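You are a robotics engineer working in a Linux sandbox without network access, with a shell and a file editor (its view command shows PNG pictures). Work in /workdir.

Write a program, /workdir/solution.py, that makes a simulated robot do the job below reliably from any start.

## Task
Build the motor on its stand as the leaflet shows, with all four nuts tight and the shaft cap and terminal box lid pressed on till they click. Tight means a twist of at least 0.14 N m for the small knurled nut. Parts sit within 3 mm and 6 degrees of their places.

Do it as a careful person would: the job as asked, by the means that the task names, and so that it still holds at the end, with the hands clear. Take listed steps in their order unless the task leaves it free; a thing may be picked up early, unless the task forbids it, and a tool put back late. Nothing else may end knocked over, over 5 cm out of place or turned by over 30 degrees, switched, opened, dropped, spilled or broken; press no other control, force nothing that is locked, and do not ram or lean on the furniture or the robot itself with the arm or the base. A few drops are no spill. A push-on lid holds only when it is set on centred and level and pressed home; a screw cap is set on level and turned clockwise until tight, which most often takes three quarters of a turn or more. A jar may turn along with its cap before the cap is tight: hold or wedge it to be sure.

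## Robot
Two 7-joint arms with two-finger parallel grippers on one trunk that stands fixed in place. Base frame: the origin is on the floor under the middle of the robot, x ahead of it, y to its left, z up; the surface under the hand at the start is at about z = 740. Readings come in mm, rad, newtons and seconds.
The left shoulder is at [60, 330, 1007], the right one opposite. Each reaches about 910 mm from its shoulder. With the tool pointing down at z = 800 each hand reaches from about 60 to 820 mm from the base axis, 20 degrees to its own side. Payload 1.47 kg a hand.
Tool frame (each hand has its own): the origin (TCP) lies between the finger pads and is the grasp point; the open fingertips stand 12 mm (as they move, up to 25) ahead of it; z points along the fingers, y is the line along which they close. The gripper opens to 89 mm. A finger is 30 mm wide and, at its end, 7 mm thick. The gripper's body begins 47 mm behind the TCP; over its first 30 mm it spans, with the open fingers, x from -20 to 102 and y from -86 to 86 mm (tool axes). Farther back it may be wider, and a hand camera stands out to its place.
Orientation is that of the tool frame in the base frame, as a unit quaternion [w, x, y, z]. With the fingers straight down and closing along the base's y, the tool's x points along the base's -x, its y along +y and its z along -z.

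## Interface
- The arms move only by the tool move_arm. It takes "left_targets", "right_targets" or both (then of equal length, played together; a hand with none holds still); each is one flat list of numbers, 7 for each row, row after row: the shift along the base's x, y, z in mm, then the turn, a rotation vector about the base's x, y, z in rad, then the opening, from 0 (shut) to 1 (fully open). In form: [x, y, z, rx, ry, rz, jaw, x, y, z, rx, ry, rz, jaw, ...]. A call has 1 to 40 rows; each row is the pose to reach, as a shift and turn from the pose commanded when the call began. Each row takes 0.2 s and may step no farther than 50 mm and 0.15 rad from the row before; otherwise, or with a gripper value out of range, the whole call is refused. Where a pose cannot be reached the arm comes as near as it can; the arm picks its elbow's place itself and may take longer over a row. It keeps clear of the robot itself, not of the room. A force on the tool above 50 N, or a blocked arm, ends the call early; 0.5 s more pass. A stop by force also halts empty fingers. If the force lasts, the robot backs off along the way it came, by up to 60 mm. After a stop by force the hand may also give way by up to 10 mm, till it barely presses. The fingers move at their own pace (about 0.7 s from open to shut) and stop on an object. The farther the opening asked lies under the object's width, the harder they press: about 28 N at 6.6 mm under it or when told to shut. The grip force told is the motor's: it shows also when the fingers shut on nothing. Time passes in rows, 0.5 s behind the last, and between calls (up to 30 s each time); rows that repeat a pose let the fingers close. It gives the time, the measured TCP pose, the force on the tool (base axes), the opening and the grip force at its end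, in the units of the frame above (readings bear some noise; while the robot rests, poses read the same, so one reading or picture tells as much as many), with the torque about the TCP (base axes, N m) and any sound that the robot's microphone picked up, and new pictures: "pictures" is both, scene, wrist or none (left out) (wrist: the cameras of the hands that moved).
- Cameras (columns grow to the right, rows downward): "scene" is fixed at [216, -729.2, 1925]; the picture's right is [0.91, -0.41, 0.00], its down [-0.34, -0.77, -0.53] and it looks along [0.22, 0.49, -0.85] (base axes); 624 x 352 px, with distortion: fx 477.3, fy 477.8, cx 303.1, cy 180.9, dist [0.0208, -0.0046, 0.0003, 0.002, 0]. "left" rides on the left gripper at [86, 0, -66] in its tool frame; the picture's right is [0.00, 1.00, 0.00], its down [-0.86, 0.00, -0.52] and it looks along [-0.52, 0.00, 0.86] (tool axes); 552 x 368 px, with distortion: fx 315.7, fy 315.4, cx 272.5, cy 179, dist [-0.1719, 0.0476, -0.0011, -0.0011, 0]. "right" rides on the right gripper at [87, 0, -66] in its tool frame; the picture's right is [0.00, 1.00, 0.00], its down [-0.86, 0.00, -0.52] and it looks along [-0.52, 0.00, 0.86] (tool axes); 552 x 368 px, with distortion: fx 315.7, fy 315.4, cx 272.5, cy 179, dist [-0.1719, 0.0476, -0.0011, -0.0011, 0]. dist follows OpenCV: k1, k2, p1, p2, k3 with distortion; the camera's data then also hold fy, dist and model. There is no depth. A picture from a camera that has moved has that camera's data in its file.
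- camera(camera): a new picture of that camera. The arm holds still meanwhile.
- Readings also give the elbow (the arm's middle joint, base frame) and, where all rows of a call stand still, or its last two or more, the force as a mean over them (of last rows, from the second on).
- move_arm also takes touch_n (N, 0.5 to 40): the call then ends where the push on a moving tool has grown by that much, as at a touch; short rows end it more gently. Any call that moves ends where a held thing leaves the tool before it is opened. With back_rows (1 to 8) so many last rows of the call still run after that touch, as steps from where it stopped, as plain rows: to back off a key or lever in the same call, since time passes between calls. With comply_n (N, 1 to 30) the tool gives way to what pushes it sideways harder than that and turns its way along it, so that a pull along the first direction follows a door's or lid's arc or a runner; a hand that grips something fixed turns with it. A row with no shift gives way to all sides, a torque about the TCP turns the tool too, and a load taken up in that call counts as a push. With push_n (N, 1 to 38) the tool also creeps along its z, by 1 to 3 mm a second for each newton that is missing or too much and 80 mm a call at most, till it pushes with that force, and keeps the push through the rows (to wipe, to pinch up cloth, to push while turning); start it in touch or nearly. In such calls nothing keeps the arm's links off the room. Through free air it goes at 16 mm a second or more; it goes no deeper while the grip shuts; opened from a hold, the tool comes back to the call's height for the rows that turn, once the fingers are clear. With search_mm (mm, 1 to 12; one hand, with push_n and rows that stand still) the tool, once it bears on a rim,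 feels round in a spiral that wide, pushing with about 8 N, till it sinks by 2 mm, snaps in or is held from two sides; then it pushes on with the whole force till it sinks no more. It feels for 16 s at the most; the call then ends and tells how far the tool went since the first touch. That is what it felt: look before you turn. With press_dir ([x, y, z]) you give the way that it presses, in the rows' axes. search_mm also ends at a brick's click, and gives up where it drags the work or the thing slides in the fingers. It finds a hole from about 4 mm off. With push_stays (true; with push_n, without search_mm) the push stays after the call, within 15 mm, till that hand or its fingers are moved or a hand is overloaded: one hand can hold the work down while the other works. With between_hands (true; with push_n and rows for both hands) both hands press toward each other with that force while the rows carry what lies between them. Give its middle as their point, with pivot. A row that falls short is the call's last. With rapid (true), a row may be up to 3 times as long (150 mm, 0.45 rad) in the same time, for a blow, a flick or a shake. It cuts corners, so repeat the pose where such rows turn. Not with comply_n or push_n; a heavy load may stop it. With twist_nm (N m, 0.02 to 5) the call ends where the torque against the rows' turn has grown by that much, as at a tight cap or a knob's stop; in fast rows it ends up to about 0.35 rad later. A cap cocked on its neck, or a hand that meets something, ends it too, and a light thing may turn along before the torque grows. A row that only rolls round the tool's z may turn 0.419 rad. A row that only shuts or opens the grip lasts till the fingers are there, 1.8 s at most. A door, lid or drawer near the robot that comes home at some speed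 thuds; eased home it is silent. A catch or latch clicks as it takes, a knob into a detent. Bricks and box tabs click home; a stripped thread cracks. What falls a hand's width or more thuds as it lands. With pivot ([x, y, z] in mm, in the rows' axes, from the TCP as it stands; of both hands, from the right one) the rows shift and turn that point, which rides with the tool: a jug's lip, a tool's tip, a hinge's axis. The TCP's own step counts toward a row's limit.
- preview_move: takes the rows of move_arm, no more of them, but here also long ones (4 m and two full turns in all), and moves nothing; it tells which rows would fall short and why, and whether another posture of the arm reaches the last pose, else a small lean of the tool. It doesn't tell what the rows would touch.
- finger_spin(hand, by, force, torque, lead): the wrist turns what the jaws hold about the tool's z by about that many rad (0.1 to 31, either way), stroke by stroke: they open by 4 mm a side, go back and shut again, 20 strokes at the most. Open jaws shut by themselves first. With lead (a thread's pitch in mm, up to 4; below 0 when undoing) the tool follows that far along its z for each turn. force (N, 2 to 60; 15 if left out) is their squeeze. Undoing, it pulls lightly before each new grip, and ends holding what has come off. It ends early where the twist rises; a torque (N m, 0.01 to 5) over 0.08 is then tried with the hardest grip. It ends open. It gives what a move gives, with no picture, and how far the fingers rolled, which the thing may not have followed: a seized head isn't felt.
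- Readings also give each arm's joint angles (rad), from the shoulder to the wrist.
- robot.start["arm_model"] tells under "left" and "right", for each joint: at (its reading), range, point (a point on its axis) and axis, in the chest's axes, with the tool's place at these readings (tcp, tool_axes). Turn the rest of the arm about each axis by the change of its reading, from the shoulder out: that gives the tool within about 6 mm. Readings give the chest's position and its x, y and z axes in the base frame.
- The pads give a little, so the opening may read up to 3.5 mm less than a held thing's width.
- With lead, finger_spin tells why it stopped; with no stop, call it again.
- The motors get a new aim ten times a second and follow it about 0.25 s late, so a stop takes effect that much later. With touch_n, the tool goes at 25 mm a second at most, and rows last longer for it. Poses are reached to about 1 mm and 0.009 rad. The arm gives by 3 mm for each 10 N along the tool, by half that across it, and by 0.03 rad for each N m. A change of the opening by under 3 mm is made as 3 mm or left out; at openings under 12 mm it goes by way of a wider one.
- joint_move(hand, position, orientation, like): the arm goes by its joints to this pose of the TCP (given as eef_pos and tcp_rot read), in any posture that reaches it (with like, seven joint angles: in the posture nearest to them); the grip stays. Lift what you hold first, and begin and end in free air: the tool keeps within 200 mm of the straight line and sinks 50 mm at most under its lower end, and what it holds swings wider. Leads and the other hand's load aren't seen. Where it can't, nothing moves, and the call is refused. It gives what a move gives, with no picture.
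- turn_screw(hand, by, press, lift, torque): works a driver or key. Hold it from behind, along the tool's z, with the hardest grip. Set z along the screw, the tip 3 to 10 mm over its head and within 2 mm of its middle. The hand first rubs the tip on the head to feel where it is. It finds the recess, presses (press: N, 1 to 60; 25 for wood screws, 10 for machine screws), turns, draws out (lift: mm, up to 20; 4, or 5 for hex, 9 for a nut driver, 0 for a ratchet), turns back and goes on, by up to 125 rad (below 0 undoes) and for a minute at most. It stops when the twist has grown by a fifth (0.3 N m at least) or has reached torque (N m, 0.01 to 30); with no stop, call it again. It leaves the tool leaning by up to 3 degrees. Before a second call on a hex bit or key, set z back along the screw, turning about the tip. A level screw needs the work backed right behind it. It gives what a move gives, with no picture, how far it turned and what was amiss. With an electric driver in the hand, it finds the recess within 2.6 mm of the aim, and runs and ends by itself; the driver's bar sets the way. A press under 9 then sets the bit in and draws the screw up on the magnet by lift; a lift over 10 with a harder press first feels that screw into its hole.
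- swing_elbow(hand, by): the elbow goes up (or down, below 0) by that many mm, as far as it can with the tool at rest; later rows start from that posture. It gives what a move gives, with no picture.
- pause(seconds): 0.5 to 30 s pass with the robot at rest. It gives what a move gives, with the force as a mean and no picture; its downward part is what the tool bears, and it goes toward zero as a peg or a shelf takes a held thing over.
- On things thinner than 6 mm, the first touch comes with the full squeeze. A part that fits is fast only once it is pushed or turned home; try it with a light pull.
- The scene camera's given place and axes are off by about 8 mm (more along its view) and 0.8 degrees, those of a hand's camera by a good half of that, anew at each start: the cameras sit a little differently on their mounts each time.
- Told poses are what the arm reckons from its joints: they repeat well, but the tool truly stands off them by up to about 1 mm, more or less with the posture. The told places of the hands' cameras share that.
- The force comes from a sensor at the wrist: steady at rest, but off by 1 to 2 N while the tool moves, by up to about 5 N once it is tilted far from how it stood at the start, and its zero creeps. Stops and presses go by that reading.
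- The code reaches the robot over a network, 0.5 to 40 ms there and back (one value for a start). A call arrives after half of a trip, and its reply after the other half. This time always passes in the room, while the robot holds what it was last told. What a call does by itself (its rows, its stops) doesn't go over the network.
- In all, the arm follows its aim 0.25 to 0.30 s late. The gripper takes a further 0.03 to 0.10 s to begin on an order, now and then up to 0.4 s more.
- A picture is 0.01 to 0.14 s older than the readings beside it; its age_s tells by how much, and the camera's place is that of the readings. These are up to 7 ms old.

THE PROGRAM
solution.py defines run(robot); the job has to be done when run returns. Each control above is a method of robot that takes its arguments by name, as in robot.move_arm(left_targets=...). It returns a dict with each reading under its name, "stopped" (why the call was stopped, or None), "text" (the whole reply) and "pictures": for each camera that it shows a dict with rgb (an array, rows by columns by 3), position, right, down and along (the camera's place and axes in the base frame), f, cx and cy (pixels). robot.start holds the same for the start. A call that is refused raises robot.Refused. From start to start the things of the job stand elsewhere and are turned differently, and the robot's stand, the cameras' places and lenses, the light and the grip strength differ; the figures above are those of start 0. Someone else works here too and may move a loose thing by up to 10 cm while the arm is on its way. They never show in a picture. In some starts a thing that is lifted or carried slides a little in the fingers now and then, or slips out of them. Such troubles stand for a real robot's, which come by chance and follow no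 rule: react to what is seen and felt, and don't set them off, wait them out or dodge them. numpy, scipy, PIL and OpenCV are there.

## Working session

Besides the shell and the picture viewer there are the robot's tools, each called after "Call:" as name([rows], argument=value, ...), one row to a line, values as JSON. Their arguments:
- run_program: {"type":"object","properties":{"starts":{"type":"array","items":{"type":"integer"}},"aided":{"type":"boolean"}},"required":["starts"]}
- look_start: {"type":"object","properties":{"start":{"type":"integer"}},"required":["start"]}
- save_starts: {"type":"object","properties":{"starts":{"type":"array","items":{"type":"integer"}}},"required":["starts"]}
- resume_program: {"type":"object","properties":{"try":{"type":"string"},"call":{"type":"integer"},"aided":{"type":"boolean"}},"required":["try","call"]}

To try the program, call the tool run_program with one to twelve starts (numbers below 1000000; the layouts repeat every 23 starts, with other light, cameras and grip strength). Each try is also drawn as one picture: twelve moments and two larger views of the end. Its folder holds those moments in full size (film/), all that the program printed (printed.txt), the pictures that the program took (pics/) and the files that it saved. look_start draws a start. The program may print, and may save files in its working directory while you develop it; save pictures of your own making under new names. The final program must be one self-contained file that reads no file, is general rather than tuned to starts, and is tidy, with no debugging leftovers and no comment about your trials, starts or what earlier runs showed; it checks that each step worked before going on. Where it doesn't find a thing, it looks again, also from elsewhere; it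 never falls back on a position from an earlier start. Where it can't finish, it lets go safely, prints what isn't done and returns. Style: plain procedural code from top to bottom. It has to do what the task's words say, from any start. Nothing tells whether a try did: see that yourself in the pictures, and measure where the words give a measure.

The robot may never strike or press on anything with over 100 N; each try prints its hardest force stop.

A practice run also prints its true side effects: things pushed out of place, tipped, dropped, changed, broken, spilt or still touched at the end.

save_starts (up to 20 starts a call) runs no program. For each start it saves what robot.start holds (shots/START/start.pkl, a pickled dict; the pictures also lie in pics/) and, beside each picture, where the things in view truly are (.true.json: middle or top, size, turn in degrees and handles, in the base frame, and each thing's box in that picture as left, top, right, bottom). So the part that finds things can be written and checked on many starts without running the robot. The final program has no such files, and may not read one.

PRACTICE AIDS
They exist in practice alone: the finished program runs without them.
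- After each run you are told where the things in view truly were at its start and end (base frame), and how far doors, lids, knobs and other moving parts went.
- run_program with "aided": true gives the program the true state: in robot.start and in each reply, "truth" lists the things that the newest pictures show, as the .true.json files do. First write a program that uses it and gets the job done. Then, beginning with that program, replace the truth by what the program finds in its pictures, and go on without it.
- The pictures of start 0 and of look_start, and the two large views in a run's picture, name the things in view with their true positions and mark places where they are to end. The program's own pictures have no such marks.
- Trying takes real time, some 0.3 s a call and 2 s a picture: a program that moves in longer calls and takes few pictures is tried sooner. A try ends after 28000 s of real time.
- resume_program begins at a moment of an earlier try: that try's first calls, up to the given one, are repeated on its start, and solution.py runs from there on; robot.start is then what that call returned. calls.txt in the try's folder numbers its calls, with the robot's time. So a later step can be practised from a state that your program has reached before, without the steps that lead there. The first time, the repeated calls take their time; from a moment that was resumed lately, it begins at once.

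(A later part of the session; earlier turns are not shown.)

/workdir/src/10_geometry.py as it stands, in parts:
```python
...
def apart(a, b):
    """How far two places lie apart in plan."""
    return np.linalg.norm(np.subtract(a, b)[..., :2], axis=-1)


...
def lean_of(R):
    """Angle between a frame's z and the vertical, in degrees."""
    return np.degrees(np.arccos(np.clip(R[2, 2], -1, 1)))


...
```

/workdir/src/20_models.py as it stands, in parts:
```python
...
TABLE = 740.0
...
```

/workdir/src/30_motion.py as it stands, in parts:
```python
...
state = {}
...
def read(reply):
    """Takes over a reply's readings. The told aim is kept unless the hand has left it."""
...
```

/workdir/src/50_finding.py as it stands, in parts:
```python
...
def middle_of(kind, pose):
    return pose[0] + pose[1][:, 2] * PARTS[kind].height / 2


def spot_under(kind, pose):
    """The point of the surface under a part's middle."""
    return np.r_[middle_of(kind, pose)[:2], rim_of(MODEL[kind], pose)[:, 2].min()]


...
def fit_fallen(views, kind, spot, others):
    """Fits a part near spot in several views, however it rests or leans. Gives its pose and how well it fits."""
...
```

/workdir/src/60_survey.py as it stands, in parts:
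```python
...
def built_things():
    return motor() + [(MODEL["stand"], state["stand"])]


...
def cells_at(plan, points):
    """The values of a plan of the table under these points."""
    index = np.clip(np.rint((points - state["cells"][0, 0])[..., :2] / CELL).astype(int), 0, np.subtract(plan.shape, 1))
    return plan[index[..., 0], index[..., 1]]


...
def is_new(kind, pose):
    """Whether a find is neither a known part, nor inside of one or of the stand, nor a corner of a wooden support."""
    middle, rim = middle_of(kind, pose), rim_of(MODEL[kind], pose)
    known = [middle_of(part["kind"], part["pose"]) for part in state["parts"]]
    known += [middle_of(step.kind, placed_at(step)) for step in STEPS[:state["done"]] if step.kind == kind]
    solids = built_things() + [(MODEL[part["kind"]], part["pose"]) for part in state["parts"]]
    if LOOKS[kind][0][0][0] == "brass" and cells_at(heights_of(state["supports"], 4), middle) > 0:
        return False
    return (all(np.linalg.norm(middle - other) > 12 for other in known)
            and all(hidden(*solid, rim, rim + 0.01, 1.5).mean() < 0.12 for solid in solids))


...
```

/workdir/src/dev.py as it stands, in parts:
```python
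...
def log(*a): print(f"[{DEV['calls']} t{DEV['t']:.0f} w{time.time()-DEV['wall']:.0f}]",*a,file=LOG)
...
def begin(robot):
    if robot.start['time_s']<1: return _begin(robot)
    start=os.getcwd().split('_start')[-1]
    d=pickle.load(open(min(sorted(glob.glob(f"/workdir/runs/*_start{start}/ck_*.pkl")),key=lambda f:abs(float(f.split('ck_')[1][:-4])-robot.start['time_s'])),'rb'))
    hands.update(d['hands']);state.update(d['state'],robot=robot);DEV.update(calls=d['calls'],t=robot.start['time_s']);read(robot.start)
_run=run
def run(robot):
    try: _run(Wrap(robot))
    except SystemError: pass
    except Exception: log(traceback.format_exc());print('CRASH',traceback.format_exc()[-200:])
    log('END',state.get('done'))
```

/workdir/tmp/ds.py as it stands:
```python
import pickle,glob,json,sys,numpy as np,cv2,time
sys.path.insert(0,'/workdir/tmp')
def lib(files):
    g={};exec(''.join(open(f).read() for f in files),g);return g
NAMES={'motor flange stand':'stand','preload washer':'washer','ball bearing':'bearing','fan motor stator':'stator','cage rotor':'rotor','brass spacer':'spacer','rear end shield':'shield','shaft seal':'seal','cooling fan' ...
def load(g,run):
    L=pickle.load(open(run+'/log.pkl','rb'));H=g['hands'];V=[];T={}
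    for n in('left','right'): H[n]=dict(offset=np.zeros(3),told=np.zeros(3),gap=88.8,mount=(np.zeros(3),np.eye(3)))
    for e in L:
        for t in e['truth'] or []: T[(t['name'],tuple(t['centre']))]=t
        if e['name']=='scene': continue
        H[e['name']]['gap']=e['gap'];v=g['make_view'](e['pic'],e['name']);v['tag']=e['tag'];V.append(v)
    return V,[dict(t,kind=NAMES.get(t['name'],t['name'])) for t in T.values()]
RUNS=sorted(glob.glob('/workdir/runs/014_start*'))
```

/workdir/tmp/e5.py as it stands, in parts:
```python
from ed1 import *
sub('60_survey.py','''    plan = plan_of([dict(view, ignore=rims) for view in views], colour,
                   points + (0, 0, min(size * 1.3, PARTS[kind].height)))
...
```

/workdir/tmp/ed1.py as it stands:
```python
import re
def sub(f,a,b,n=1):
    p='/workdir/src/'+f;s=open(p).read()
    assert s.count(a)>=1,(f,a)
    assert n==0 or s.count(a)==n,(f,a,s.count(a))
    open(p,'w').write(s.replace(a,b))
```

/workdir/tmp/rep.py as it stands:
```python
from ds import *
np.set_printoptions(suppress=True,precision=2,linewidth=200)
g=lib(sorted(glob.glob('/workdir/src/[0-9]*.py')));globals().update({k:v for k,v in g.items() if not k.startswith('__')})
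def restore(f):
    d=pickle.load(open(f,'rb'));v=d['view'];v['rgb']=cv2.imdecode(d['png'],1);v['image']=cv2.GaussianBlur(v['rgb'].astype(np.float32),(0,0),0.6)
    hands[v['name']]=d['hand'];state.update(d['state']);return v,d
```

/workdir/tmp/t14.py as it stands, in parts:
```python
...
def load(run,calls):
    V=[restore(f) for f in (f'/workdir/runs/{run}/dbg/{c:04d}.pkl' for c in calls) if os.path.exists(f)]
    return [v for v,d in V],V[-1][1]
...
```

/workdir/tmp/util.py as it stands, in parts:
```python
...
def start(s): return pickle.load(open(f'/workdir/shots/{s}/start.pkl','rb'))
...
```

```bash
cd /workdir/tmp; cat > t18.py <<'E'
from rep import *
import os,re,sys,time
cv2.setNumThreads(1)
def likely_of(bare):
    hull=cv2.convexHull(cv2.findNonZero(bare.astype(np.uint8)));table=cv2.fillConvexPoly(np.zeros(bare.shape,np.uint8),hull,1)
    return 0.35+0.25*table+0.4*ndimage.binary_dilation(bare,iterations=3)
k=0
for d in sorted(glob.glob('/workdir/runs/03[12]_start*')):
    if not glob.glob(d+'/ck_*'): continue
    ck=pickle.load(open(sorted(glob.glob(d+'/ck_*'))[0],'rb'))['state']
    seen=[]
    for l in open(d+'/log.txt'):
        m=re.match(r'\[(\d+) .*EXAMINE (\w+) spot \[(.*?)\] q ([\d.]+) .*mid \[(.*?)\].*TRUE-est \[(.*?)\] z (\S+) tilt (\d+)',l)
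        if not m: continue
        c=int(m.group(1));kind=m.group(2);spot=np.array(m.group(3).split(),float)
        if any(kk==kind and apart(s,spot)<25 for kk,s in seen): continue
        seen.append((kind,spot));k+=1
        if k%2!=int(sys.argv[1]): continue
        fs=[f for f in (f'{d}/dbg/{j:04d}.pkl' for j in range(c-9,c+1)) if os.path.exists(f)][-3:]
        V=[restore(f) for f in fs]
        for kk in('cells','bare','others'): state[kk]=ck[kk]
        state['likely']=likely_of(ck['bare'])
        state['parts']=[p for p in state['parts'] if not(p['kind']==kind and apart(middle_of(kind,p['pose']),spot)<15)]
        true=np.array(m.group(5).split(),float)[:2]+np.array(m.group(6).split(),float)
        p,q=fit_fallen([v for v,_ in V],kind,spot,built_things())
        err=apart(middle_of(kind,p)[:2],true)
        print(kind,'TRUE ' if err<8 else 'false',d[14:],c,f"old {m.group(4)} q {q:.2f} new {int(is_new(kind,p))} lik {cells_at(state['likely'],middle_of(kind,p)):.2f} => {q*is_new(kind,p)*cells_at(state['likely'],middle_of(kind,p)):.2f} err {err:.0f} lean {lean_of(p[1]):.0f}/{m.group(8)} z {spot_under(kind,p)[2]-740:.0f}/{m.group(7)}",flush=True)
E
(OMP_NUM_THREADS=1 OPENBLAS_NUM_THREADS=1 python3 t18.py 0 > e0.txt 2>&1 &  OMP_NUM_THREADS=1 OPENBLAS_NUM_THREADS=1 python3 t18.py 1 > e1.txt 2>&1; wait); cat e0.txt e1.txt | sort | sed 's/_start/_/' | awk '$2=="TRUE" || $13>0.15' | cut -c1-110
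```

```text
bearing TRUE  031_301 85 old 0.94 q 0.94 new 1 lik 1.00 => 0.94 err 1 lean 0/0 z 0/0
bearing TRUE  031_302 336 old 0.86 q 0.86 new 1 lik 1.00 => 0.86 err 1 lean 43/42 z 48/44
bearing TRUE  032_314 216 old 0.53 q 0.53 new 1 lik 1.00 => 0.53 err 1 lean 0/0 z 11/12
bearing TRUE  032_316 159 old 0.97 q 0.97 new 1 lik 1.00 => 0.97 err 1 lean 30/29 z -0/-3
bearing false 031_302 322 old 0.49 q 0.48 new 0 lik 1.00 => 0.00 err 125 lean 80/42 z 20/44
bearing false 031_302 329 old 0.51 q 0.51 new 0 lik 1.00 => 0.00 err 177 lean 81/42 z 26/44
cap TRUE  032_312 741 old 0.57 q 0.57 new 1 lik 1.00 => 0.57 err 0 lean 0/0 z 11/12
capacitor TRUE  032_316 892 old 0.91 q 0.91 new 1 lik 1.00 => 0.91 err 0 lean 0/0 z 0/0
capacitor TRUE  032_321 878 old 0.63 q 0.64 new 1 lik 1.00 => 0.64 err 0 lean 90/90 z 0/-6
fan TRUE  032_313 582 old 0.64 q 0.64 new 1 lik 1.00 => 0.64 err 1 lean 27/27 z 1/-6
fan TRUE  032_313 618 old 0.69 q 0.69 new 1 lik 1.00 => 0.69 err 1 lean 18/18 z 1/-2
fan TRUE  032_313 686 old 0.66 q 0.67 new 1 lik 1.00 => 0.67 err 1 lean 12/13 z 1/-3
lid false 032_321 729 old 0.60 q 0.50 new 0 lik 1.00 => 0.00 err 68 lean 19/0 z 56/0
rotor TRUE  032_311 153 old 0.44 q 0.44 new 1 lik 1.00 => 0.44 err 2 lean 73/72 z -0/-18
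rotor TRUE  032_311 172 old 0.47 q 0.47 new 1 lik 1.00 => 0.47 err 2 lean 72/72 z -1/-18
rotor TRUE  032_312 279 old 0.59 q 0.59 new 1 lik 1.00 => 0.59 err 1 lean 0/0 z 2/0
rotor TRUE  032_314 335 old 0.37 q 0.39 new 1 lik 1.00 => 0.39 err 2 lean 90/90 z 0/-6
rotor TRUE  032_315 380 old 0.31 q 0.32 new 1 lik 1.00 => 0.32 err 1 lean 90/90 z 0/-1
rotor TRUE  032_317 440 old 0.38 q 0.38 new 1 lik 1.00 => 0.38 err 2 lean 90/90 z 0/-6
rotor TRUE  032_318 173 old 0.39 q 0.40 new 1 lik 1.00 => 0.40 err 1 lean 90/90 z 0/-2
rotor TRUE  032_318 180 old 0.37 q 0.37 new 1 lik 1.00 => 0.37 err 1 lean 90/90 z 0/-2
rotor false 032_311 159 old 0.14 q 0.16 new 1 lik 1.00 => 0.16 err 97 lean 90/72 z 0/-18
rotor false 032_311 165 old 0.33 q 0.33 new 1 lik 0.60 => 0.20 err 307 lean 90/72 z 0/-18
rotor false 032_314 342 old 0.29 q 0.26 new 0 lik 1.00 => 0.00 err 167 lean 22/90 z 6/-6
rotor false 032_314 349 old 0.31 q 0.32 new 1 lik 0.60 => 0.19 err 219 lean 18/90 z -7/-6
rotor false 032_314 356 old 0.18 q 0.20 new 0 lik 1.00 => 0.00 err 122 lean 107/90 z 71/-6
rotor false 032_314 403 old 0.33 q 0.33 new 1 lik 0.60 => 0.20 err 229 lean 0/90 z 0/-6
rotor false 032_314 409 old 0.38 q 0.38 new 1 lik 0.60 => 0.23 err 243 lean 90/90 z 0/-6
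rotor false 032_314 419 old 0.30 q 0.40 new 1 lik 0.60 => 0.24 err 161 lean 100/90 z -10/-6
rotor false 032_314 450 old 0.37 q 0.30 new 1 lik 0.60 => 0.18 err 294 lean 18/90 z 0/-6
rotor false 032_314 458 old 0.22 q 0.23 new 1 lik 0.60 => 0.14 err 354 lean 90/90 z 0/-6
rotor false 032_314 522 old 0.25 q 0.25 new 1 lik 0.60 => 0.15 err 160 lean 90/90 z 0/-6
rotor false 032_314 567 old 0.41 q 0.45 new 1 lik 0.60 => 0.27 err 221 lean 90/90 z 0/-6
rotor false 032_315 387 old 0.24 q 0.24 new 0 lik 1.00 => 0.00 err 145 lean 105/90 z 51/-1
rotor false 032_315 393 old 0.21 q 0.29 new 0 lik 1.00 => 0.00 err 134 lean 90/90 z 42/-1
rotor false 032_315 400 old 0.19 q 0.17 new 1 lik 1.00 => 0.17 err 170 lean 39/90 z 106/-1
rotor false 032_315 446 old 0.35 q 0.35 new 1 lik 0.60 => 0.21 err 374 lean 90/90 z 0/-1
rotor false 032_315 452 old 0.32 q 0.35 new 1 lik 0.60 => 0.21 err 363 lean 90/90 z 0/-1
rotor false 032_315 459 old 0.32 q 0.32 new 1 lik 0.60 => 0.19 err 320 lean 19/90 z -8/-1
rotor false 032_315 483 old 0.19 q 0.19 new 1 lik 0.60 => 0.12 err 636 lean 32/90 z 44/-1
rotor false 032_315 491 old 0.22 q 0.24 new 1 lik 0.60 => 0.15 err 620 lean 90/90 z 78/-1
rotor false 032_315 498 old 0.36 q 0.36 new 1 lik 0.60 => 0.21 err 420 lean 90/90 z 0/-1
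rotor false 032_315 505 old 0.20 q 0.17 new 0 lik 1.00 => 0.00 err 159 lean 52/90 z 22/-1
rotor false 032_315 553 old 0.13 q 0.16 new 1 lik 0.35 => 0.06 err 489 lean 41/90 z -19/-1
rotor false 032_315 560 old 0.30 q 0.30 new 1 lik 0.60 => 0.18 err 336 lean 44/90 z -3/-1
rotor false 032_317 446 old 0.25 q 0.33 new 1 lik 0.60 => 0.20 err 225 lean 29/90 z -17/-6
rotor false 032_317 453 old 0.25 q 0.24 new 1 lik 0.60 => 0.15 err 205 lean 90/90 z 0/-6
rotor false 032_317 460 old 0.23 q 0.28 new 1 lik 0.60 => 0.17 err 240 lean 34/90 z 20/-6
rotor false 032_317 509 old 0.35 q 0.35 new 1 lik 0.60 => 0.21 err 290 lean 90/90 z 0/-6
rotor false 032_317 515 old 0.27 q 0.27 new 1 lik 0.60 => 0.16 err 300 lean 90/90 z 0/-6
rotor false 032_317 522 old 0.41 q 0.31 new 1 lik 0.60 => 0.18 err 310 lean 90/90 z 0/-6
rotor false 032_317 563 old 0.43 q 0.43 new 1 lik 0.60 => 0.26 err 333 lean 90/90 z 19/-6
rotor false 032_317 587 old 0.33 q 0.33 new 1 lik 0.60 => 0.20 err 414 lean 90/90 z 0/-6
rotor false 032_317 595 old 0.18 q 0.18 new 1 lik 0.60 => 0.11 err 452 lean 90/90 z 0/-6
rotor false 032_317 603 old 0.25 q 0.18 new 1 lik 1.00 => 0.18 err 491 lean 90/90 z 0/-6
rotor false 032_317 611 old 0.16 q 0.15 new 1 lik 1.00 => 0.15 err 214 lean 118/90 z 26/-6
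rotor false 032_317 666 old 0.08 q 0.08 new 1 lik 0.35 => 0.03 err 449 lean 90/90 z 0/-6
rotor false 032_317 674 old 0.14 q 0.16 new 0 lik 1.00 => 0.00 err 180 lean 64/90 z 53/-6
rotor false 032_318 187 old 0.10 q 0.10 new 1 lik 0.35 => 0.03 err 206 lean 90/90 z 0/-2
rotor false 032_318 194 old 0.20 q 0.22 new 1 lik 1.00 => 0.22 err 97 lean 66/90 z 69/-2
rotor false 032_318 243 old 0.30 q 0.32 new 1 lik 0.60 => 0.19 err 347 lean 90/90 z 0/-2
rotor false 032_318 249 old 0.42 q 0.42 new 1 lik 0.60 => 0.25 err 355 lean 90/90 z 0/-2
rotor false 032_318 310 old 0.30 q 0.28 new 1 lik 0.60 => 0.17 err 409 lean 64/90 z 81/-2
rotor false 032_318 317 old 0.36 q 0.36 new 1 lik 0.60 => 0.22 err 323 lean 90/90 z 0/-2
seal TRUE  032_312 667 old 0.62 q 0.62 new 1 lik 1.00 => 0.62 err 0 lean 0/180 z 0/0
seal TRUE  032_316 689 old 0.53 q 0.53 new 1 lik 1.00 => 0.53 err 0 lean 0/0 z 0/0
shield TRUE  032_313 264 old 0.85 q 0.85 new 1 lik 1.00 => 0.85 err 1 lean 13/13 z -0/0
shield TRUE  032_316 404 old 0.84 q 0.84 new 1 lik 1.00 => 0.84 err 1 lean 17/18 z -0/0
stator TRUE  032_317 383 old 0.53 q 0.53 new 1 lik 1.00 => 0.53 err 1 lean 25/25 z 0/-5
washer TRUE  031_302 157 old 0.68 q 0.68 new 1 lik 1.00 => 0.68 err 1 lean 0/0 z 0/0
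washer TRUE  032_312 58 old 0.75 q 0.75 new 1 lik 1.00 => 0.75 err 0 lean 0/0 z 0/0
washer TRUE  032_314 58 old 0.64 q 0.64 new 1 lik 1.00 => 0.64 err 1 lean 22/24 z 8/8
washer TRUE  032_315 56 old 1.00 q 0.55 new 1 lik 1.00 => 0.55 err 1 lean 0/0 z 0/0
washer TRUE  032_316 61 old 0.70 q 0.70 new 1 lik 1.00 => 0.70 err 0 lean 29/34 z 1/-2
washer TRUE  032_317 60 old 0.74 q 0.74 new 1 lik 1.00 => 0.74 err 2 lean 0/0 z 0/0
washer TRUE  032_321 59 old 0.70 q 0.71 new 1 lik 1.00 => 0.71 err 1 lean 0/0 z 0/0
washer false 031_302 104 old 0.02 q 0.02 new 1 lik 1.00 => 0.02 err 84 lean 72/0 z -5/0
washer false 031_302 110 old 0.03 q 0.11 new 1 lik 1.00 => 0.11 err 128 lean 97/0 z 12/0
washer false 031_302 91 old 0.17 q 0.34 new 0 lik 1.00 => 0.00 err 121 lean 75/0 z 22/0
washer false 031_302 98 old 0.39 q 0.39 new 1 lik 1.00 => 0.39 err 102 lean 83/0 z -12/0
washer false 032_315 122 old 0.65 q 0.58 new 0 lik 1.00 => 0.00 err 39 lean 94/0 z -12/0
washer false 032_315 147 old 0.64 q 0.57 new 0 lik 1.00 => 0.00 err 26 lean 94/0 z -13/0
washer false 032_315 215 old 0.18 q 0.19 new 1 lik 1.00 => 0.19 err 152 lean 106/0 z -17/0
washer false 032_315 63 old 0.20 q 0.21 new 1 lik 1.00 => 0.21 err 89 lean 11/0 z 57/0
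washer false 032_315 70 old 0.48 q 0.52 new 0 lik 1.00 => 0.00 err 71 lean 93/0 z -13/0
washer false 032_315 77 old 0.23 q 0.28 new 1 lik 1.00 => 0.28 err 178 lean 86/0 z -11/0
```

```bash
cd /workdir/tmp; python3 - <<'E'
from ed1 import *
sub('60_survey.py','''    """Whether a find is neither a known part, nor inside of one or of the stand, nor a corner of a wooden support."""
''','''    """Whether a find is neither a known part, nor sunk into anything, nor a corner of a wooden support."""
''')
sub('60_survey.py','''    return (all(np.linalg.norm(middle - other) > 12 for other in known)
''','''    return (rim[:, 2].min() > TABLE - 6 and all(np.linalg.norm(middle - other) > 12 for other in known)
''')
sub('dev.py',"DEV.update(calls=d['calls'],t=robot.start['time_s']);read(robot.start)","DEV.update(calls=d['calls'],t=robot.start['time_s']);read(robot.start)\n    if 'likely' not in state: state['likely']=0.35+0.25*cv2.fillConvexPoly(np.zeros(state['bare'].shape,np.uint8),cv2.convexHull(cv2.findNonZero(state['bare'].astype(np.uint8))),1)+0.4*ndimage.binary_dilation(state['bare'],iterations=3)")
sub('dev.py',"    log('END',state.get('done'))","    import resource;log('END',state.get('done'),'rss',resource.getrusage(resource.RUSAGE_SELF).ru_maxrss//1024)")
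E
mv inject.py inject_off.py; cd ../src; ../tmp/mk.sh [0-9]*.py dev.py; rm -rf ../runs/0[01]*_start*/dbg ../runs/0[012]*_start*/pics
```

```text
(no output)
```

Call:
run_program(starts=[1013,1014,1015,1016,1017,1018,1019,1020,1021,1022,1023,1024], aided=true)

```text
start 1013: the program ran to its end; ended at 937 s after 465 calls; force stops 0; side effects: none; picture: runs/033_start1013/film.png
truly, at the start (base frame, mm): motor flange stand middle [604.0, 60.0, 798.0], turned -177.0 degrees; preload washer middle [409.0, 127.0, 759.0], turned -83.0 degrees; ball bearing middle [526.0, 325.0, 744.0], turned -94.0 degrees; fan motor stator middle [492.0, 508.0, 762.0], turned 97.0 degrees; cage rotor middle [612.0, 339.0, 822.0], turned -119.0 degrees; brass spacer middle [699.0, 164.0, 744.0], turned -18.0 degrees; ball bearing middle [783.0, 339.0, 744.0], turned -120.0 degrees; rear end shield middle [603.0, -142.0, 757.0], turned 82.0 degrees; shaft seal middle [389.0, 8.0, 744.0], turned 22.0 degrees; cooling fan middle [758.0, -171.0, 752.0], turned 79.0 degrees; run capacitor middle [665.0, 235.0, 771.0], turned -79.0 degrees; small knurled nut middle [509.0, -301.0, 750.0], turned 40.0 degrees; small knurled nut middle [387.0, -239.0, 750.0], turned -65.0 degrees; small knurled nut middle [724.0, -316.0, 750.0], turned -35.0 degrees; small knurled nut middle [444.0, -174.0, 750.0], turned -122.0 degrees; shaft cap middle [386.0, -106.0, 747.0], turned 165.0 degrees
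truly, at the end (base frame, mm): motor flange stand middle [604.0, 60.0, 798.0], turned -177.0 degrees; fan motor stator middle [606.0, 60.0, 814.0], turned 3.0 degrees; rear end shield middle [606.0, 60.0, 841.0], turned 92.0 degrees; cooling fan middle [606.0, 61.0, 882.0], turned 97.0 degrees; run capacitor middle [675.0, 63.0, 819.0], turned 73.0 degrees; small knurled nut middle [636.0, 94.0, 858.0], turned 109.0 degrees; small knurled nut middle [572.0, 91.0, 858.0], turned -147.0 degrees; small knurled nut middle [639.0, 30.0, 858.0], turned 90.0 degrees; small knurled nut middle [575.0, 27.0, 858.0], turned 103.0 degrees; shaft cap middle [605.0, 61.0, 902.0], turned 167.0 degrees; terminal box lid middle [528.0, 56.0, 818.0], turned 93.0 degrees; rotor holder middle [612.0, 339.0, 765.0], turned -119.0 degrees; short stepped mandrel middle [560.0, 670.0, 793.0], turned -90.0 degrees; red pole coil middle [575.0, -624.0, 752.0], turned 0.0 degrees; washer rest middle [409.0, 127.0, 749.0], turned -83.0 degrees

start 1014: the program ran to its end; ended at 838 s after 387 calls; force stops 0; side effects: none; picture: runs/033_start1014/film.png
truly, at the start (base frame, mm): motor flange stand middle [577.0, 16.0, 798.0], turned -91.0 degrees; preload washer middle [458.0, 184.0, 759.0], turned -81.0 degrees; ball bearing middle [725.0, 372.0, 744.0], turned -11.0 degrees; fan motor stator middle [425.0, 37.0, 762.0], turned -64.0 degrees; cage rotor middle [606.0, 185.0, 822.0], turned -90.0 degrees; brass spacer middle [583.0, 330.0, 744.0], turned -159.0 degrees; ball bearing middle [711.0, 260.0, 744.0], turned -49.0 degrees; rear end shield middle [641.0, -170.0, 757.0], turned -175.0 degrees; shaft seal middle [379.0, -396.0, 744.0], turned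 61.0 degrees; cooling fan middle [522.0, -366.0, 752.0], turned 5.0 degrees; run capacitor middle [716.0, 65.0, 771.0], turned -172.0 degrees; small knurled nut middle [515.0, -283.0, 750.0], turned 40.0 degrees; small knurled nut middle [690.0, -381.0, 750.0], turned 169.0 degrees; small knurled nut middle [630.0, -299.0, 750.0], turned 89.0 degrees; small knurled nut middle [493.0, -122.0, 750.0], turned 39.0 degrees; shaft cap middle [408.0, -192.0, 747.0], turned 81.0 degrees
truly, at the end (base frame, mm): motor flange stand middle [577.0, 16.0, 798.0], turned -91.0 degrees; fan motor stator middle [577.0, 18.0, 814.0], turned -91.0 degrees; rear end shield middle [577.0, 19.0, 841.0], turned 179.0 degrees; cooling fan middle [577.0, 18.0, 882.0], turned 51.0 degrees; run capacitor middle [578.0, 88.0, 819.0], turned -23.0 degrees; small knurled nut middle [545.0, 51.0, 858.0], turned -155.0 degrees; small knurled nut middle [609.0, 50.0, 858.0], turned -7.0 degrees; small knurled nut middle [544.0, -13.0, 858.0], turned -101.0 degrees; small knurled nut middle [608.0, -14.0, 858.0], turned 11.0 degrees; shaft cap middle [577.0, 18.0, 902.0], turned 107.0 degrees; terminal box lid middle [575.0, -60.0, 818.0], turned -91.0 degrees; washer rest middle [458.0, 184.0, 749.0], turned -81.0 degrees; rotor holder middle [606.0, 185.0, 765.0], turned -90.0 degrees

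start 1015: the program ran to its end; ended at 1546 s after 775 calls; force stops 0; side effects: none; picture: runs/033_start1015/film.png
truly, at the start (base frame, mm): motor flange stand middle [716.0, 106.0, 798.0], turned 5.0 degrees; preload washer middle [469.0, 285.0, 759.0], turned -84.0 degrees; ball bearing middle [501.0, 141.0, 744.0], turned -100.0 degrees; fan motor stator middle [609.0, 268.0, 762.0], turned -149.0 degrees; cage rotor middle [785.0, 438.0, 822.0], turned -77.0 degrees; brass spacer middle [528.0, 407.0, 744.0], turned 170.0 degrees; ball bearing middle [620.0, 492.0, 744.0], turned -146.0 degrees; rear end shield middle [530.0, 28.0, 757.0], turned -14.0 degrees; shaft seal middle [425.0, -36.0, 744.0], turned -24.0 degrees; cooling fan middle [700.0, -137.0, 752.0], turned 42.0 degrees; run capacitor middle [693.0, 442.0, 771.0], turned -42.0 degrees; small knurled nut middle [564.0, 133.0, 750.0], turned -46.0 degrees; small knurled nut middle [513.0, -187.0, 750.0], turned -87.0 degrees; small knurled nut middle [452.0, 133.0, 750.0], turned -129.0 degrees; small knurled nut middle [585.0, -163.0, 750.0], turned -43.0 degrees; shaft cap middle [500.0, -74.0, 747.0], turned 164.0 degrees
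truly, at the end (base frame, mm): motor flange stand middle [707.0, 110.0, 798.0], turned 6.0 degrees; fan motor stator middle [706.0, 110.0, 814.0], turned -174.0 degrees; cage rotor middle [706.0, 110.0, 830.0], turned -103.0 degrees; rear end shield middle [705.0, 110.0, 841.0], turned 6.0 degrees; shaft seal middle [425.0, -36.0, 744.0], turned -24.0 degrees; cooling fan middle [700.0, -137.0, 752.0], turned 42.0 degrees; run capacitor middle [693.0, 442.0, 771.0], turned -42.0 degrees; small knurled nut middle [734.0, 145.0, 858.0], turned -107.0 degrees; small knurled nut middle [513.0, -187.0, 750.0], turned -87.0 degrees; small knurled nut middle [677.0, 75.0, 858.0], turned 24.0 degrees; small knurled nut middle [714.0, 262.0, 750.0], turned -67.0 degrees; shaft cap middle [500.0, -74.0, 747.0], turned 164.0 degrees; terminal box lid middle [704.0, -30.0, 748.0], turned -165.0 degrees; washer rest middle [469.0, 285.0, 749.0], turned -84.0 degrees; red pole coil middle [625.0, -574.0, 752.0], turned 0.0 degrees; green pole coil middle [625.0, -662.0, 752.0], turned 170.0 degrees
FAILED STEP nut the left hand didn't get to where it was sent
Not done: nut, nut, seal, fan, cap, lid, capacitor (the left hand didn't get to where it was sent).

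start 1016: the program ran to its end; ended at 844 s after 384 calls; force stops 0; side effects: none; picture: runs/033_start1016/film.png
truly, at the start (base frame, mm): motor flange stand middle [580.0, 18.0, 798.0], turned -96.0 degrees; preload washer middle [461.0, 245.0, 759.0], turned -88.0 degrees; ball bearing middle [522.0, 347.0, 744.0], turned 135.0 degrees; fan motor stator middle [522.0, 457.0, 762.0], turned -158.0 degrees; cage rotor middle [566.0, 214.0, 822.0], turned -124.0 degrees; brass spacer middle [436.0, 156.0, 744.0], turned 39.0 degrees; ball bearing middle [418.0, -33.0, 744.0], turned -169.0 degrees; rear end shield middle [515.0, -289.0, 757.0], turned -59.0 degrees; shaft seal middle [690.0, -57.0, 744.0], turned -64.0 degrees; cooling fan middle [635.0, -200.0, 752.0], turned 171.0 degrees; run capacitor middle [660.0, 190.0, 771.0], turned -118.0 degrees; small knurled nut middle [374.0, 175.0, 750.0], turned 12.0 degrees; small knurled nut middle [388.0, -270.0, 750.0], turned -116.0 degrees; small knurled nut middle [588.0, -383.0, 750.0], turned 4.0 degrees; small knurled nut middle [426.0, -90.0, 750.0], turned -20.0 degrees; shaft cap middle [650.0, -339.0, 747.0], turned -4.0 degrees
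truly, at the end (base frame, mm): motor flange stand middle [580.0, 18.0, 798.0], turned -96.0 degrees; fan motor stator middle [581.0, 21.0, 814.0], turned 174.0 degrees; rear end shield middle [581.0, 21.0, 841.0], turned -5.0 degrees; cooling fan middle [581.0, 20.0, 882.0], turned -165.0 degrees; run capacitor middle [588.0, 89.0, 819.0], turned 117.0 degrees; small knurled nut middle [552.0, 55.0, 858.0], turned -153.0 degrees; small knurled nut middle [546.0, -8.0, 858.0], turned 52.0 degrees; small knurled nut middle [616.0, 49.0, 858.0], turned -170.0 degrees; shaft cap middle [580.0, 21.0, 902.0], turned 35.0 degrees; washer rest middle [461.0, 245.0, 749.0], turned -88.0 degrees; short stepped mandrel middle [560.0, 620.0, 793.0], turned -90.0 degrees; rotor holder middle [566.0, 214.0, 765.0], turned -124.0 degrees

start 1017: the program ran to its end; ended at 813 s after 371 calls; force stops 0; side effects: none; picture: runs/033_start1017/film.png
truly, at the start (base frame, mm): motor flange stand middle [514.0, 19.0, 798.0], turned 160.0 degrees; preload washer middle [437.0, 203.0, 759.0], turned -95.0 degrees; ball bearing middle [609.0, 201.0, 744.0], turned -114.0 degrees; fan motor stator middle [520.0, 476.0, 762.0], turned 32.0 degrees; cage rotor middle [706.0, 377.0, 822.0], turned -105.0 degrees; brass spacer middle [511.0, 365.0, 744.0], turned -28.0 degrees; ball bearing middle [686.0, 108.0, 744.0], turned -83.0 degrees; rear end shield middle [524.0, -198.0, 757.0], turned -162.0 degrees; shaft seal middle [575.0, -108.0, 744.0], turned -6.0 degrees; cooling fan middle [498.0, -337.0, 752.0], turned 150.0 degrees; run capacitor middle [633.0, -165.0, 771.0], turned 20.0 degrees; small knurled nut middle [636.0, -216.0, 750.0],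 turned 80.0 degrees; small knurled nut middle [682.0, -253.0, 750.0], turned 98.0 degrees; small knurled nut middle [406.0, -171.0, 750.0], turned 168.0 degrees; small knurled nut middle [384.0, -128.0, 750.0], turned 152.0 degrees; shaft cap middle [735.0, -273.0, 747.0], turned -73.0 degrees
truly, at the end (base frame, mm): motor flange stand middle [514.0, 19.0, 798.0], turned 160.0 degrees; fan motor stator middle [516.0, 19.0, 814.0], turned 70.0 degrees; cage rotor middle [516.0, 18.0, 830.0], turned -140.0 degrees; rear end shield middle [516.0, 18.0, 841.0], turned -109.0 degrees; shaft seal middle [516.0, 19.0, 863.0], turned 4.0 degrees; cooling fan middle [516.0, 18.0, 882.0], turned -171.0 degrees; run capacitor middle [581.0, -5.0, 819.0], turned -119.0 degrees; small knurled nut middle [496.0, 59.0, 858.0], turned -26.0 degrees; small knurled nut middle [535.0, -22.0, 858.0], turned -122.0 degrees; small knurled nut middle [556.0, 38.0, 858.0], turned -92.0 degrees; small knurled nut middle [475.0, -1.0, 858.0], turned -149.0 degrees; shaft cap middle [516.0, 18.0, 902.0], turned -47.0 degrees; terminal box lid middle [442.0, 45.0, 818.0], turned -109.0 degrees; short stepped mandrel middle [560.0, 620.0, 793.0], turned -90.0 degrees; washer rest middle [437.0, 203.0, 749.0], turned -95.0 degrees; rotor holder middle [706.0, 377.0, 765.0], turned -105.0 degrees

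start 1018: the program ran to its end; ended at 844 s after 386 calls; force stops 0; side effects: none; picture: runs/033_start1018/film.png
truly, at the start (base frame, mm): motor flange stand middle [491.0, 55.0, 798.0], turned 89.0 degrees; preload washer middle [418.0, 206.0, 759.0], turned -96.0 degrees; ball bearing middle [518.0, 224.0, 744.0], turned -90.0 degrees; fan motor stator middle [484.0, 476.0, 762.0], turned -78.0 degrees; cage rotor middle [608.0, 371.0, 822.0], turned -95.0 degrees; brass spacer middle [379.0, 284.0, 744.0], turned 46.0 degrees; ball bearing middle [584.0, 242.0, 744.0], turned 160.0 degrees; rear end shield middle [573.0, -118.0, 757.0], turned -83.0 degrees; shaft seal middle [432.0, -201.0, 744.0], turned -84.0 degrees; cooling fan middle [693.0, -272.0, 752.0], turned -8.0 degrees; run capacitor middle [734.0, -119.0, 771.0], turned 44.0 degrees; small knurled nut middle [614.0, 108.0, 750.0], turned -65.0 degrees; small knurled nut middle [488.0, -139.0, 750.0], turned -91.0 degrees; small knurled nut middle [514.0, -305.0, 750.0], turned 147.0 degrees; small knurled nut middle [582.0, -234.0, 750.0], turned 70.0 degrees; shaft cap middle [461.0, -282.0, 747.0], turned 84.0 degrees
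truly, at the end (base frame, mm): motor flange stand middle [491.0, 55.0, 798.0], turned 89.0 degrees; fan motor stator middle [491.0, 53.0, 814.0], turned 179.0 degrees; rear end shield middle [491.0, 54.0, 841.0], turned -91.0 degrees; cooling fan middle [491.0, 53.0, 882.0], turned 38.0 degrees; run capacitor middle [490.0, -16.0, 819.0], turned 177.0 degrees; small knurled nut middle [460.0, 86.0, 858.0], turned 12.0 degrees; small knurled nut middle [458.0, 22.0, 858.0], turned -128.0 degrees; small knurled nut middle [524.0, 85.0, 858.0], turned -114.0 degrees; shaft cap middle [491.0, 53.0, 902.0], turned 111.0 degrees; terminal box lid middle [493.0, 131.0, 818.0], turned -1.0 degrees; rotor holder middle [607.0, 371.0, 765.0], turned -95.0 degrees; short stepped mandrel middle [560.0, 620.0, 793.0], turned -90.0 degrees; washer rest middle [418.0, 206.0, 749.0], turned -96.0 degrees; red pole coil middle [575.0, -674.0, 752.0], turned 0.0 degrees

start 1019: the program ran to its end; ended at 904 s after 435 calls; force stops 0; side effects: none; picture: runs/033_start1019/film.png
truly, at the start (base frame, mm): motor flange stand middle [630.0, -12.0, 798.0], turned -90.0 degrees; preload washer middle [494.0, 131.0, 759.0], turned -93.0 degrees; ball bearing middle [525.0, 31.0, 744.0], turned 105.0 degrees; fan motor stator middle [600.0, 159.0, 762.0], turned -80.0 degrees; cage rotor middle [688.0, 272.0, 822.0], turned -87.0 degrees; brass spacer middle [810.0, 169.0, 744.0], turned -101.0 degrees; ball bearing middle [461.0, 66.0, 744.0], turned -108.0 degrees; rear end shield middle [564.0, -188.0, 757.0], turned 19.0 degrees; shaft seal middle [725.0, -156.0, 744.0], turned 1.0 degrees; cooling fan middle [807.0, -341.0, 752.0], turned -77.0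 degrees; run capacitor middle [710.0, 145.0, 771.0], turned 125.0 degrees; small knurled nut middle [698.0, -194.0, 750.0], turned 88.0 degrees; small knurled nut middle [647.0, -296.0, 750.0], turned -140.0 degrees; small knurled nut middle [494.0, -96.0, 750.0], turned 40.0 degrees; small knurled nut middle [527.0, -289.0, 750.0], turned 128.0 degrees; shaft cap middle [496.0, -364.0, 747.0], turned 158.0 degrees
truly, at the end (base frame, mm): motor flange stand middle [630.0, -12.0, 798.0], turned -90.0 degrees; fan motor stator middle [630.0, -10.0, 814.0], turned -90.0 degrees; rear end shield middle [631.0, -10.0, 841.0], turned 0.0 degrees; cooling fan middle [630.0, -10.0, 882.0], turned -46.0 degrees; run capacitor middle [630.0, 59.0, 819.0], turned -145.0 degrees; small knurled nut middle [662.0, -42.0, 858.0], turned -175.0 degrees; small knurled nut middle [662.0, 22.0, 858.0], turned 28.0 degrees; small knurled nut middle [598.0, 22.0, 858.0], turned 68.0 degrees; small knurled nut middle [598.0, -42.0, 858.0], turned -68.0 degrees; shaft cap middle [630.0, -10.0, 902.0], turned -169.0 degrees; terminal box lid middle [630.0, -88.0, 818.0], turned 180.0 degrees; washer rest middle [494.0, 131.0, 749.0], turned -93.0 degrees; rotor holder middle [688.0, 272.0, 765.0], turned -87.0 degrees

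start 1020: the program ran to its end; ended at 841 s after 404 calls; force stops 0; side effects: none; picture: runs/033_start1020/film.png
truly, at the start (base frame, mm): motor flange stand middle [582.0, 52.0, 798.0], turned -8.0 degrees; preload washer middle [495.0, 259.0, 759.0], turned -126.0 degrees; ball bearing middle [623.0, 365.0, 744.0], turned -174.0 degrees; fan motor stator middle [724.0, 198.0, 762.0], turned -105.0 degrees; cage rotor middle [746.0, 350.0, 822.0], turned -53.0 degrees; brass spacer middle [736.0, 115.0, 744.0], turned 123.0 degrees; ball bearing middle [533.0, 364.0, 744.0], turned 93.0 degrees; rear end shield middle [766.0, -19.0, 757.0], turned -10.0 degrees; shaft seal middle [508.0, -157.0, 744.0], turned 163.0 degrees; cooling fan middle [684.0, -327.0, 752.0], turned 24.0 degrees; run capacitor middle [599.0, 185.0, 771.0], turned 133.0 degrees; small knurled nut middle [594.0, -164.0, 750.0], turned -52.0 degrees; small knurled nut middle [454.0, -186.0, 750.0], turned -116.0 degrees; small knurled nut middle [707.0, -199.0, 750.0], turned -121.0 degrees; small knurled nut middle [503.0, -265.0, 750.0], turned 112.0 degrees; shaft cap middle [804.0, -259.0, 747.0], turned -167.0 degrees
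truly, at the end (base frame, mm): motor flange stand middle [582.0, 52.0, 798.0], turned -8.0 degrees; fan motor stator middle [581.0, 52.0, 814.0], turned -8.0 degrees; rear end shield middle [580.0, 51.0, 841.0], turned -7.0 degrees; cooling fan middle [580.0, 52.0, 882.0], turned 59.0 degrees; run capacitor middle [512.0, 61.0, 819.0], turned 110.0 degrees; small knurled nut middle [616.0, 79.0, 858.0], turned -58.0 degrees; small knurled nut middle [544.0, 24.0, 858.0], turned 55.0 degrees; small knurled nut middle [607.0, 16.0, 858.0], turned 32.0 degrees; small knurled nut middle [553.0, 88.0, 858.0], turned -56.0 degrees; shaft cap middle [580.0, 52.0, 902.0], turned -133.0 degrees; terminal box lid middle [657.0, 41.0, 818.0], turned -8.0 degrees; washer rest middle [495.0, 259.0, 749.0], turned -126.0 degrees; short stepped mandrel middle [610.0, 620.0, 793.0], turned -90.0 degrees

start 1021: the program ran to its end; ended at 857 s after 391 calls; force stops 0; side effects: none; picture: runs/033_start1021/film.png
truly, at the start (base frame, mm): motor flange stand middle [428.0, 2.0, 798.0], turned -87.0 degrees; preload washer middle [285.0, 201.0, 759.0], turned -79.0 degrees; ball bearing middle [314.0, -34.0, 744.0], turned -57.0 degrees; fan motor stator middle [396.0, 190.0, 762.0], turned -97.0 degrees; cage rotor middle [519.0, 219.0, 822.0], turned -124.0 degrees; brass spacer middle [374.0, 307.0, 744.0], turned -107.0 degrees; ball bearing middle [242.0, 88.0, 744.0], turned 16.0 degrees; rear end shield middle [603.0, -326.0, 757.0], turned -117.0 degrees; shaft seal middle [227.0, -83.0, 744.0], turned -92.0 degrees; cooling fan middle [424.0, -367.0, 752.0], turned 178.0 degrees; run capacitor middle [558.0, -152.0, 771.0], turned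 4.0 degrees; small knurled nut middle [312.0, -204.0, 750.0], turned 81.0 degrees; small knurled nut middle [555.0, 98.0, 750.0], turned 18.0 degrees; small knurled nut middle [349.0, -339.0, 750.0], turned 33.0 degrees; small knurled nut middle [270.0, -385.0, 750.0], turned 61.0 degrees; shaft cap middle [288.0, -91.0, 747.0], turned 138.0 degrees
truly, at the end (base frame, mm): motor flange stand middle [428.0, 2.0, 798.0], turned -87.0 degrees; fan motor stator middle [428.0, 4.0, 814.0], turned -177.0 degrees; rear end shield middle [428.0, 3.0, 841.0], turned -87.0 degrees; cooling fan middle [428.0, 4.0, 882.0], turned -134.0 degrees; run capacitor middle [424.0, 73.0, 819.0], turned -112.0 degrees; small knurled nut middle [394.0, 34.0, 858.0], turned -107.0 degrees; small knurled nut middle [461.0, -26.0, 858.0], turned 89.0 degrees; small knurled nut middle [397.0, -30.0, 858.0], turned -151.0 degrees; small knurled nut middle [458.0, 37.0, 858.0], turned -103.0 degrees; shaft cap middle [428.0, 4.0, 902.0], turned 127.0 degrees; terminal box lid middle [432.0, -74.0, 818.0], turned 3.0 degrees; short stepped mandrel middle [410.0, 570.0, 793.0], turned -90.0 degrees; rotor holder middle [519.0, 219.0, 765.0], turned -124.0 degrees; washer rest middle [285.0, 201.0, 749.0], turned -79.0 degrees; red pole coil middle [513.0, -724.0, 752.0], turned -10.0 degrees

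start 1022: the program ran to its end; ended at 834 s after 415 calls; force stops 0; side effects: none; picture: runs/033_start1022/film.png
truly, at the start (base frame, mm): motor flange stand middle [479.0, -13.0, 798.0], turned -91.0 degrees; preload washer middle [311.0, 98.0, 759.0], turned -81.0 degrees; ball bearing middle [341.0, 280.0, 744.0], turned -140.0 degrees; fan motor stator middle [468.0, 342.0, 762.0], turned -82.0 degrees; cage rotor middle [521.0, 184.0, 822.0], turned -110.0 degrees; brass spacer middle [318.0, 186.0, 744.0], turned -53.0 degrees; ball bearing middle [378.0, 203.0, 744.0], turned -46.0 degrees; rear end shield middle [331.0, -19.0, 757.0], turned -28.0 degrees; shaft seal middle [414.0, -262.0, 744.0], turned 68.0 degrees; cooling fan middle [587.0, -203.0, 752.0], turned -108.0 degrees; run capacitor middle [661.0, 280.0, 771.0], turned -110.0 degrees; small knurled nut middle [619.0, 39.0, 750.0], turned 8.0 degrees; small knurled nut middle [442.0, -316.0, 750.0], turned -29.0 degrees; small knurled nut middle [547.0, -317.0, 750.0], turned 54.0 degrees; small knurled nut middle [372.0, -198.0, 750.0], turned -138.0 degrees; shaft cap middle [559.0, -420.0, 747.0], turned -39.0 degrees
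truly, at the end (base frame, mm): motor flange stand middle [479.0, -13.0, 798.0], turned -91.0 degrees; fan motor stator middle [480.0, -11.0, 814.0], turned -91.0 degrees; rear end shield middle [479.0, -12.0, 841.0], turned -1.0 degrees; cooling fan middle [479.0, -11.0, 882.0], turned -82.0 degrees; run capacitor middle [480.0, 58.0, 819.0], turned -66.0 degrees; small knurled nut middle [511.0, -44.0, 858.0], turned 30.0 degrees; small knurled nut middle [447.0, -43.0, 858.0], turned 96.0 degrees; small knurled nut middle [511.0, 20.0, 858.0], turned -132.0 degrees; small knurled nut middle [447.0, 21.0, 858.0], turned 28.0 degrees; shaft cap middle [479.0, -11.0, 902.0], turned 6.0 degrees; terminal box lid middle [478.0, -89.0, 818.0], turned -91.0 degrees; short stepped mandrel middle [460.0, 520.0, 793.0], turned -90.0 degrees; rotor holder middle [521.0, 185.0, 765.0], turned -110.0 degrees

start 1023: the program ran to its end; ended at 842 s after 397 calls; force stops 0; side effects: none; picture: runs/033_start1023/film.png
truly, at the start (base frame, mm): motor flange stand middle [466.0, 128.0, 798.0], turned -100.0 degrees; preload washer middle [397.0, 312.0, 759.0], turned -72.0 degrees; ball bearing middle [379.0, 401.0, 744.0], turned -5.0 degrees; fan motor stator middle [501.0, 507.0, 762.0], turned 168.0 degrees; cage rotor middle [527.0, 338.0, 822.0], turned -107.0 degrees; brass spacer middle [408.0, 485.0, 744.0], turned 25.0 degrees; ball bearing middle [630.0, 289.0, 744.0], turned 132.0 degrees; rear end shield middle [637.0, 158.0, 757.0], turned 125.0 degrees; shaft seal middle [640.0, -13.0, 744.0], turned 14.0 degrees; cooling fan middle [702.0, -226.0, 752.0], turned 71.0 degrees; run capacitor middle [657.0, 461.0, 771.0],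 turned -65.0 degrees; small knurled nut middle [399.0, -124.0, 750.0], turned 160.0 degrees; small knurled nut middle [330.0, 50.0, 750.0], turned -93.0 degrees; small knurled nut middle [395.0, -221.0, 750.0], turned -165.0 degrees; small knurled nut middle [355.0, 90.0, 750.0], turned -171.0 degrees; shaft cap middle [497.0, -112.0, 747.0], turned -152.0 degrees
truly, at the end (base frame, mm): motor flange stand middle [466.0, 128.0, 798.0], turned -100.0 degrees; fan motor stator middle [466.0, 130.0, 814.0], turned 80.0 degrees; rear end shield middle [467.0, 130.0, 841.0], turned 79.0 degrees; cooling fan middle [466.0, 130.0, 882.0], turned 106.0 degrees; run capacitor middle [479.0, 198.0, 819.0], turned 59.0 degrees; small knurled nut middle [429.0, 104.0, 858.0], turned -61.0 degrees; small knurled nut middle [441.0, 167.0, 858.0], turned 10.0 degrees; small knurled nut middle [504.0, 156.0, 858.0], turned -10.0 degrees; small knurled nut middle [492.0, 93.0, 858.0], turned 147.0 degrees; shaft cap middle [466.0, 130.0, 902.0], turned -133.0 degrees; terminal box lid middle [452.0, 53.0, 818.0], turned 170.0 degrees; rotor holder middle [527.0, 338.0, 765.0], turned -107.0 degrees; washer rest middle [397.0, 312.0, 749.0], turned -72.0 degrees; red pole coil middle [525.0, -574.0, 752.0], turned 0.0 degrees; red pole coil middle [613.0, -574.0, 752.0], turned -10.0 degrees; green pole coil middle [525.0, -662.0, 752.0], turned 170.0 degrees

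start 1024: the program ran to its end; ended at 970 s after 469 calls; force stops 0; side effects: none; picture: runs/033_start1024/film.png
truly, at the start (base frame, mm): motor flange stand middle [700.0, 110.0, 798.0], turned 0.0 degrees; preload washer middle [481.0, 202.0, 759.0], turned -66.0 degrees; ball bearing middle [719.0, 328.0, 744.0], turned -2.0 degrees; fan motor stator middle [633.0, 251.0, 762.0], turned 104.0 degrees; cage rotor middle [791.0, 413.0, 822.0], turned -69.0 degrees; brass spacer middle [489.0, 134.0, 744.0], turned 113.0 degrees; ball bearing middle [528.0, 427.0, 744.0], turned 66.0 degrees; rear end shield middle [576.0, -209.0, 757.0], turned -86.0 degrees; shaft seal middle [644.0, -100.0, 744.0], turned 44.0 degrees; cooling fan middle [768.0, -74.0, 752.0], turned -177.0 degrees; run capacitor middle [741.0, 243.0, 771.0], turned 100.0 degrees; small knurled nut middle [561.0, -40.0, 750.0], turned 108.0 degrees; small knurled nut middle [571.0, 15.0, 750.0], turned 16.0 degrees; small knurled nut middle [496.0, 7.0, 750.0], turned 87.0 degrees; small knurled nut middle [724.0, 5.0, 750.0], turned 6.0 degrees; shaft cap middle [641.0, -48.0, 747.0], turned -34.0 degrees
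truly, at the end (base frame, mm): motor flange stand middle [682.0, 120.0, 798.0], turned 1.0 degrees; fan motor stator middle [681.0, 120.0, 814.0], turned 1.0 degrees; rear end shield middle [681.0, 119.0, 841.0], turned -89.0 degrees; cooling fan middle [681.0, 120.0, 882.0], turned -151.0 degrees; run capacitor middle [611.0, 118.0, 819.0], turned -124.0 degrees; small knurled nut middle [649.0, 87.0, 858.0], turned -144.0 degrees; small knurled nut middle [647.0, 151.0, 858.0], turned -115.0 degrees; small knurled nut middle [711.0, 152.0, 858.0], turned -63.0 degrees; shaft cap middle [680.0, 120.0, 902.0], turned -20.0 degrees; washer rest middle [481.0, 202.0, 749.0], turned -66.0 degrees; short stepped mandrel middle [610.0, 670.0, 793.0], turned -90.0 degrees; red pole coil middle [625.0, -624.0, 752.0], turned 0.0 degrees
```

```bash
cd /workdir; cat tmp/sumlog.py | head -30; python3 tmp/sumlog.py 033 | cut -c1-220; grep -h END runs/033_start*/log.txt
```

```text
import sys,re,glob
for d in sorted(glob.glob(f'/workdir/runs/{sys.argv[1]}_start*')):
    out=[];seen=set()
    for l in open(d+'/log.txt'):
        c=re.match(r'\[(\d+)',l);c=c.group(1) if c else ''
        if '=== STEP' in l: out.append('|'+l.split()[-1][:4])
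        elif 'TROUBLE' in l:
            t=l.split('TROUBLE')[1].strip().replace('the ','').replace(' in fingers','').replace("hand didn't get to where it was sent","short");out.append(f'[{c} {t}]')
        elif '** find_in_place' in l and ' False fast' in l: out.append(f'({c} unseated)')
        elif 'look_at' in l and 'STEP' not in l and out and out[-1]!='L': out.append('L')
        elif '** start_thread False' in l: out.append(f'({c} nothread)')
        elif 'unwind' in l and 'begin' not in l: out.append('U')
        elif 'plan_grasp' in l and l.strip().endswith('False'): out.append('relay')
        elif 'Traceback' in l or 'REFUSED' in l: out.append('CRASH '+l[:80])
        elif ' END ' in l: out.append(l.strip())
        if 'heard' in l and 'snap' not in l: out.append(f"<{c} {l.split('heard')[1].strip()[:20]}>")
    print(d.split('start')[-1],' '.join(out))
1013 |wash |bear |stat |roto |spac |bear relay |shie |nut |nut relay |nut |nut |seal |fan |cap |lid |capa [465 t938 w1965] END 16 rss 321
1014 |wash |bear |stat |roto |spac |bear |shie |nut |nut |nut |nut |seal |fan |cap L |lid |capa [387 t838 w1913] END 16 rss 330
1015 |wash |bear |stat |roto |spac |bear |shie |nut |nut [268 left short] [273 left short] [278 left short] [283 left short] [288 left short] [291 left short] [294 left short] |nut relay U [330 left short] [343 left shor
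1016 |wash |bear |stat |roto |spac |bear |shie |nut |nut |nut |nut |seal |fan L |cap |lid |capa [384 t844 w1868] END 16 rss 334
1017 |wash |bear |stat |roto |spac |bear |shie |nut |nut |nut |nut |seal |fan |cap |lid |capa [371 t813 w1874] END 16 rss 335
1018 |wash |bear |stat |roto |spac |bear |shie |nut |nut |nut |nut L |seal |fan |cap |lid |capa [386 t844 w1887] END 16 rss 335
1019 |wash |bear |stat |roto |spac relay |bear |shie |nut |nut |nut |nut |seal |fan relay |cap |lid relay |capa [435 t904 w1959] END 16 rss 325
1020 |wash |bear |stat |roto |spac |bear |shie relay |nut U |nut |nut |nut |seal |fan |cap relay |lid |capa [404 t841 w1931] END 16 rss 334
1021 |wash |bear |stat |roto |spac |bear L |shie |nut U |nut |nut |nut |seal |fan |cap |lid |capa [391 t857 w1932] END 16 rss 332
1022 |wash |bear |stat |roto |spac |bear |shie |nut |nut |nut |nut |seal |fan |cap |lid |capa [415 t834 w1928] END 16 rss 335
1023 |wash |bear |stat |roto |spac |bear |shie |nut |nut |nut |nut [266 nut slipped out of fingers] L |seal |fan |cap |lid |capa [397 t842 w1861] END 16 rss 325
1024 |wash |bear |stat |roto |spac |bear |shie relay |nut relay |nut |nut |nut |seal relay |fan relay |cap |lid |capa [442 capacitor slipped out of fingers] L [469 t970 w2006] END 16 rss 345
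[465 t938 w1965] END 16 rss 321
[387 t838 w1913] END 16 rss 330
[775 t1546 w2664] END 9 rss 336
[384 t844 w1868] END 16 rss 334
[371 t813 w1874] END 16 rss 335
[386 t844 w1887] END 16 rss 335
[435 t904 w1959] END 16 rss 325
[404 t841 w1931] END 16 rss 334
[391 t857 w1932] END 16 rss 332
[415 t834 w1928] END 16 rss 335
[397 t842 w1861] END 16 rss 325
[469 t970 w2006] END 16 rss 345
```

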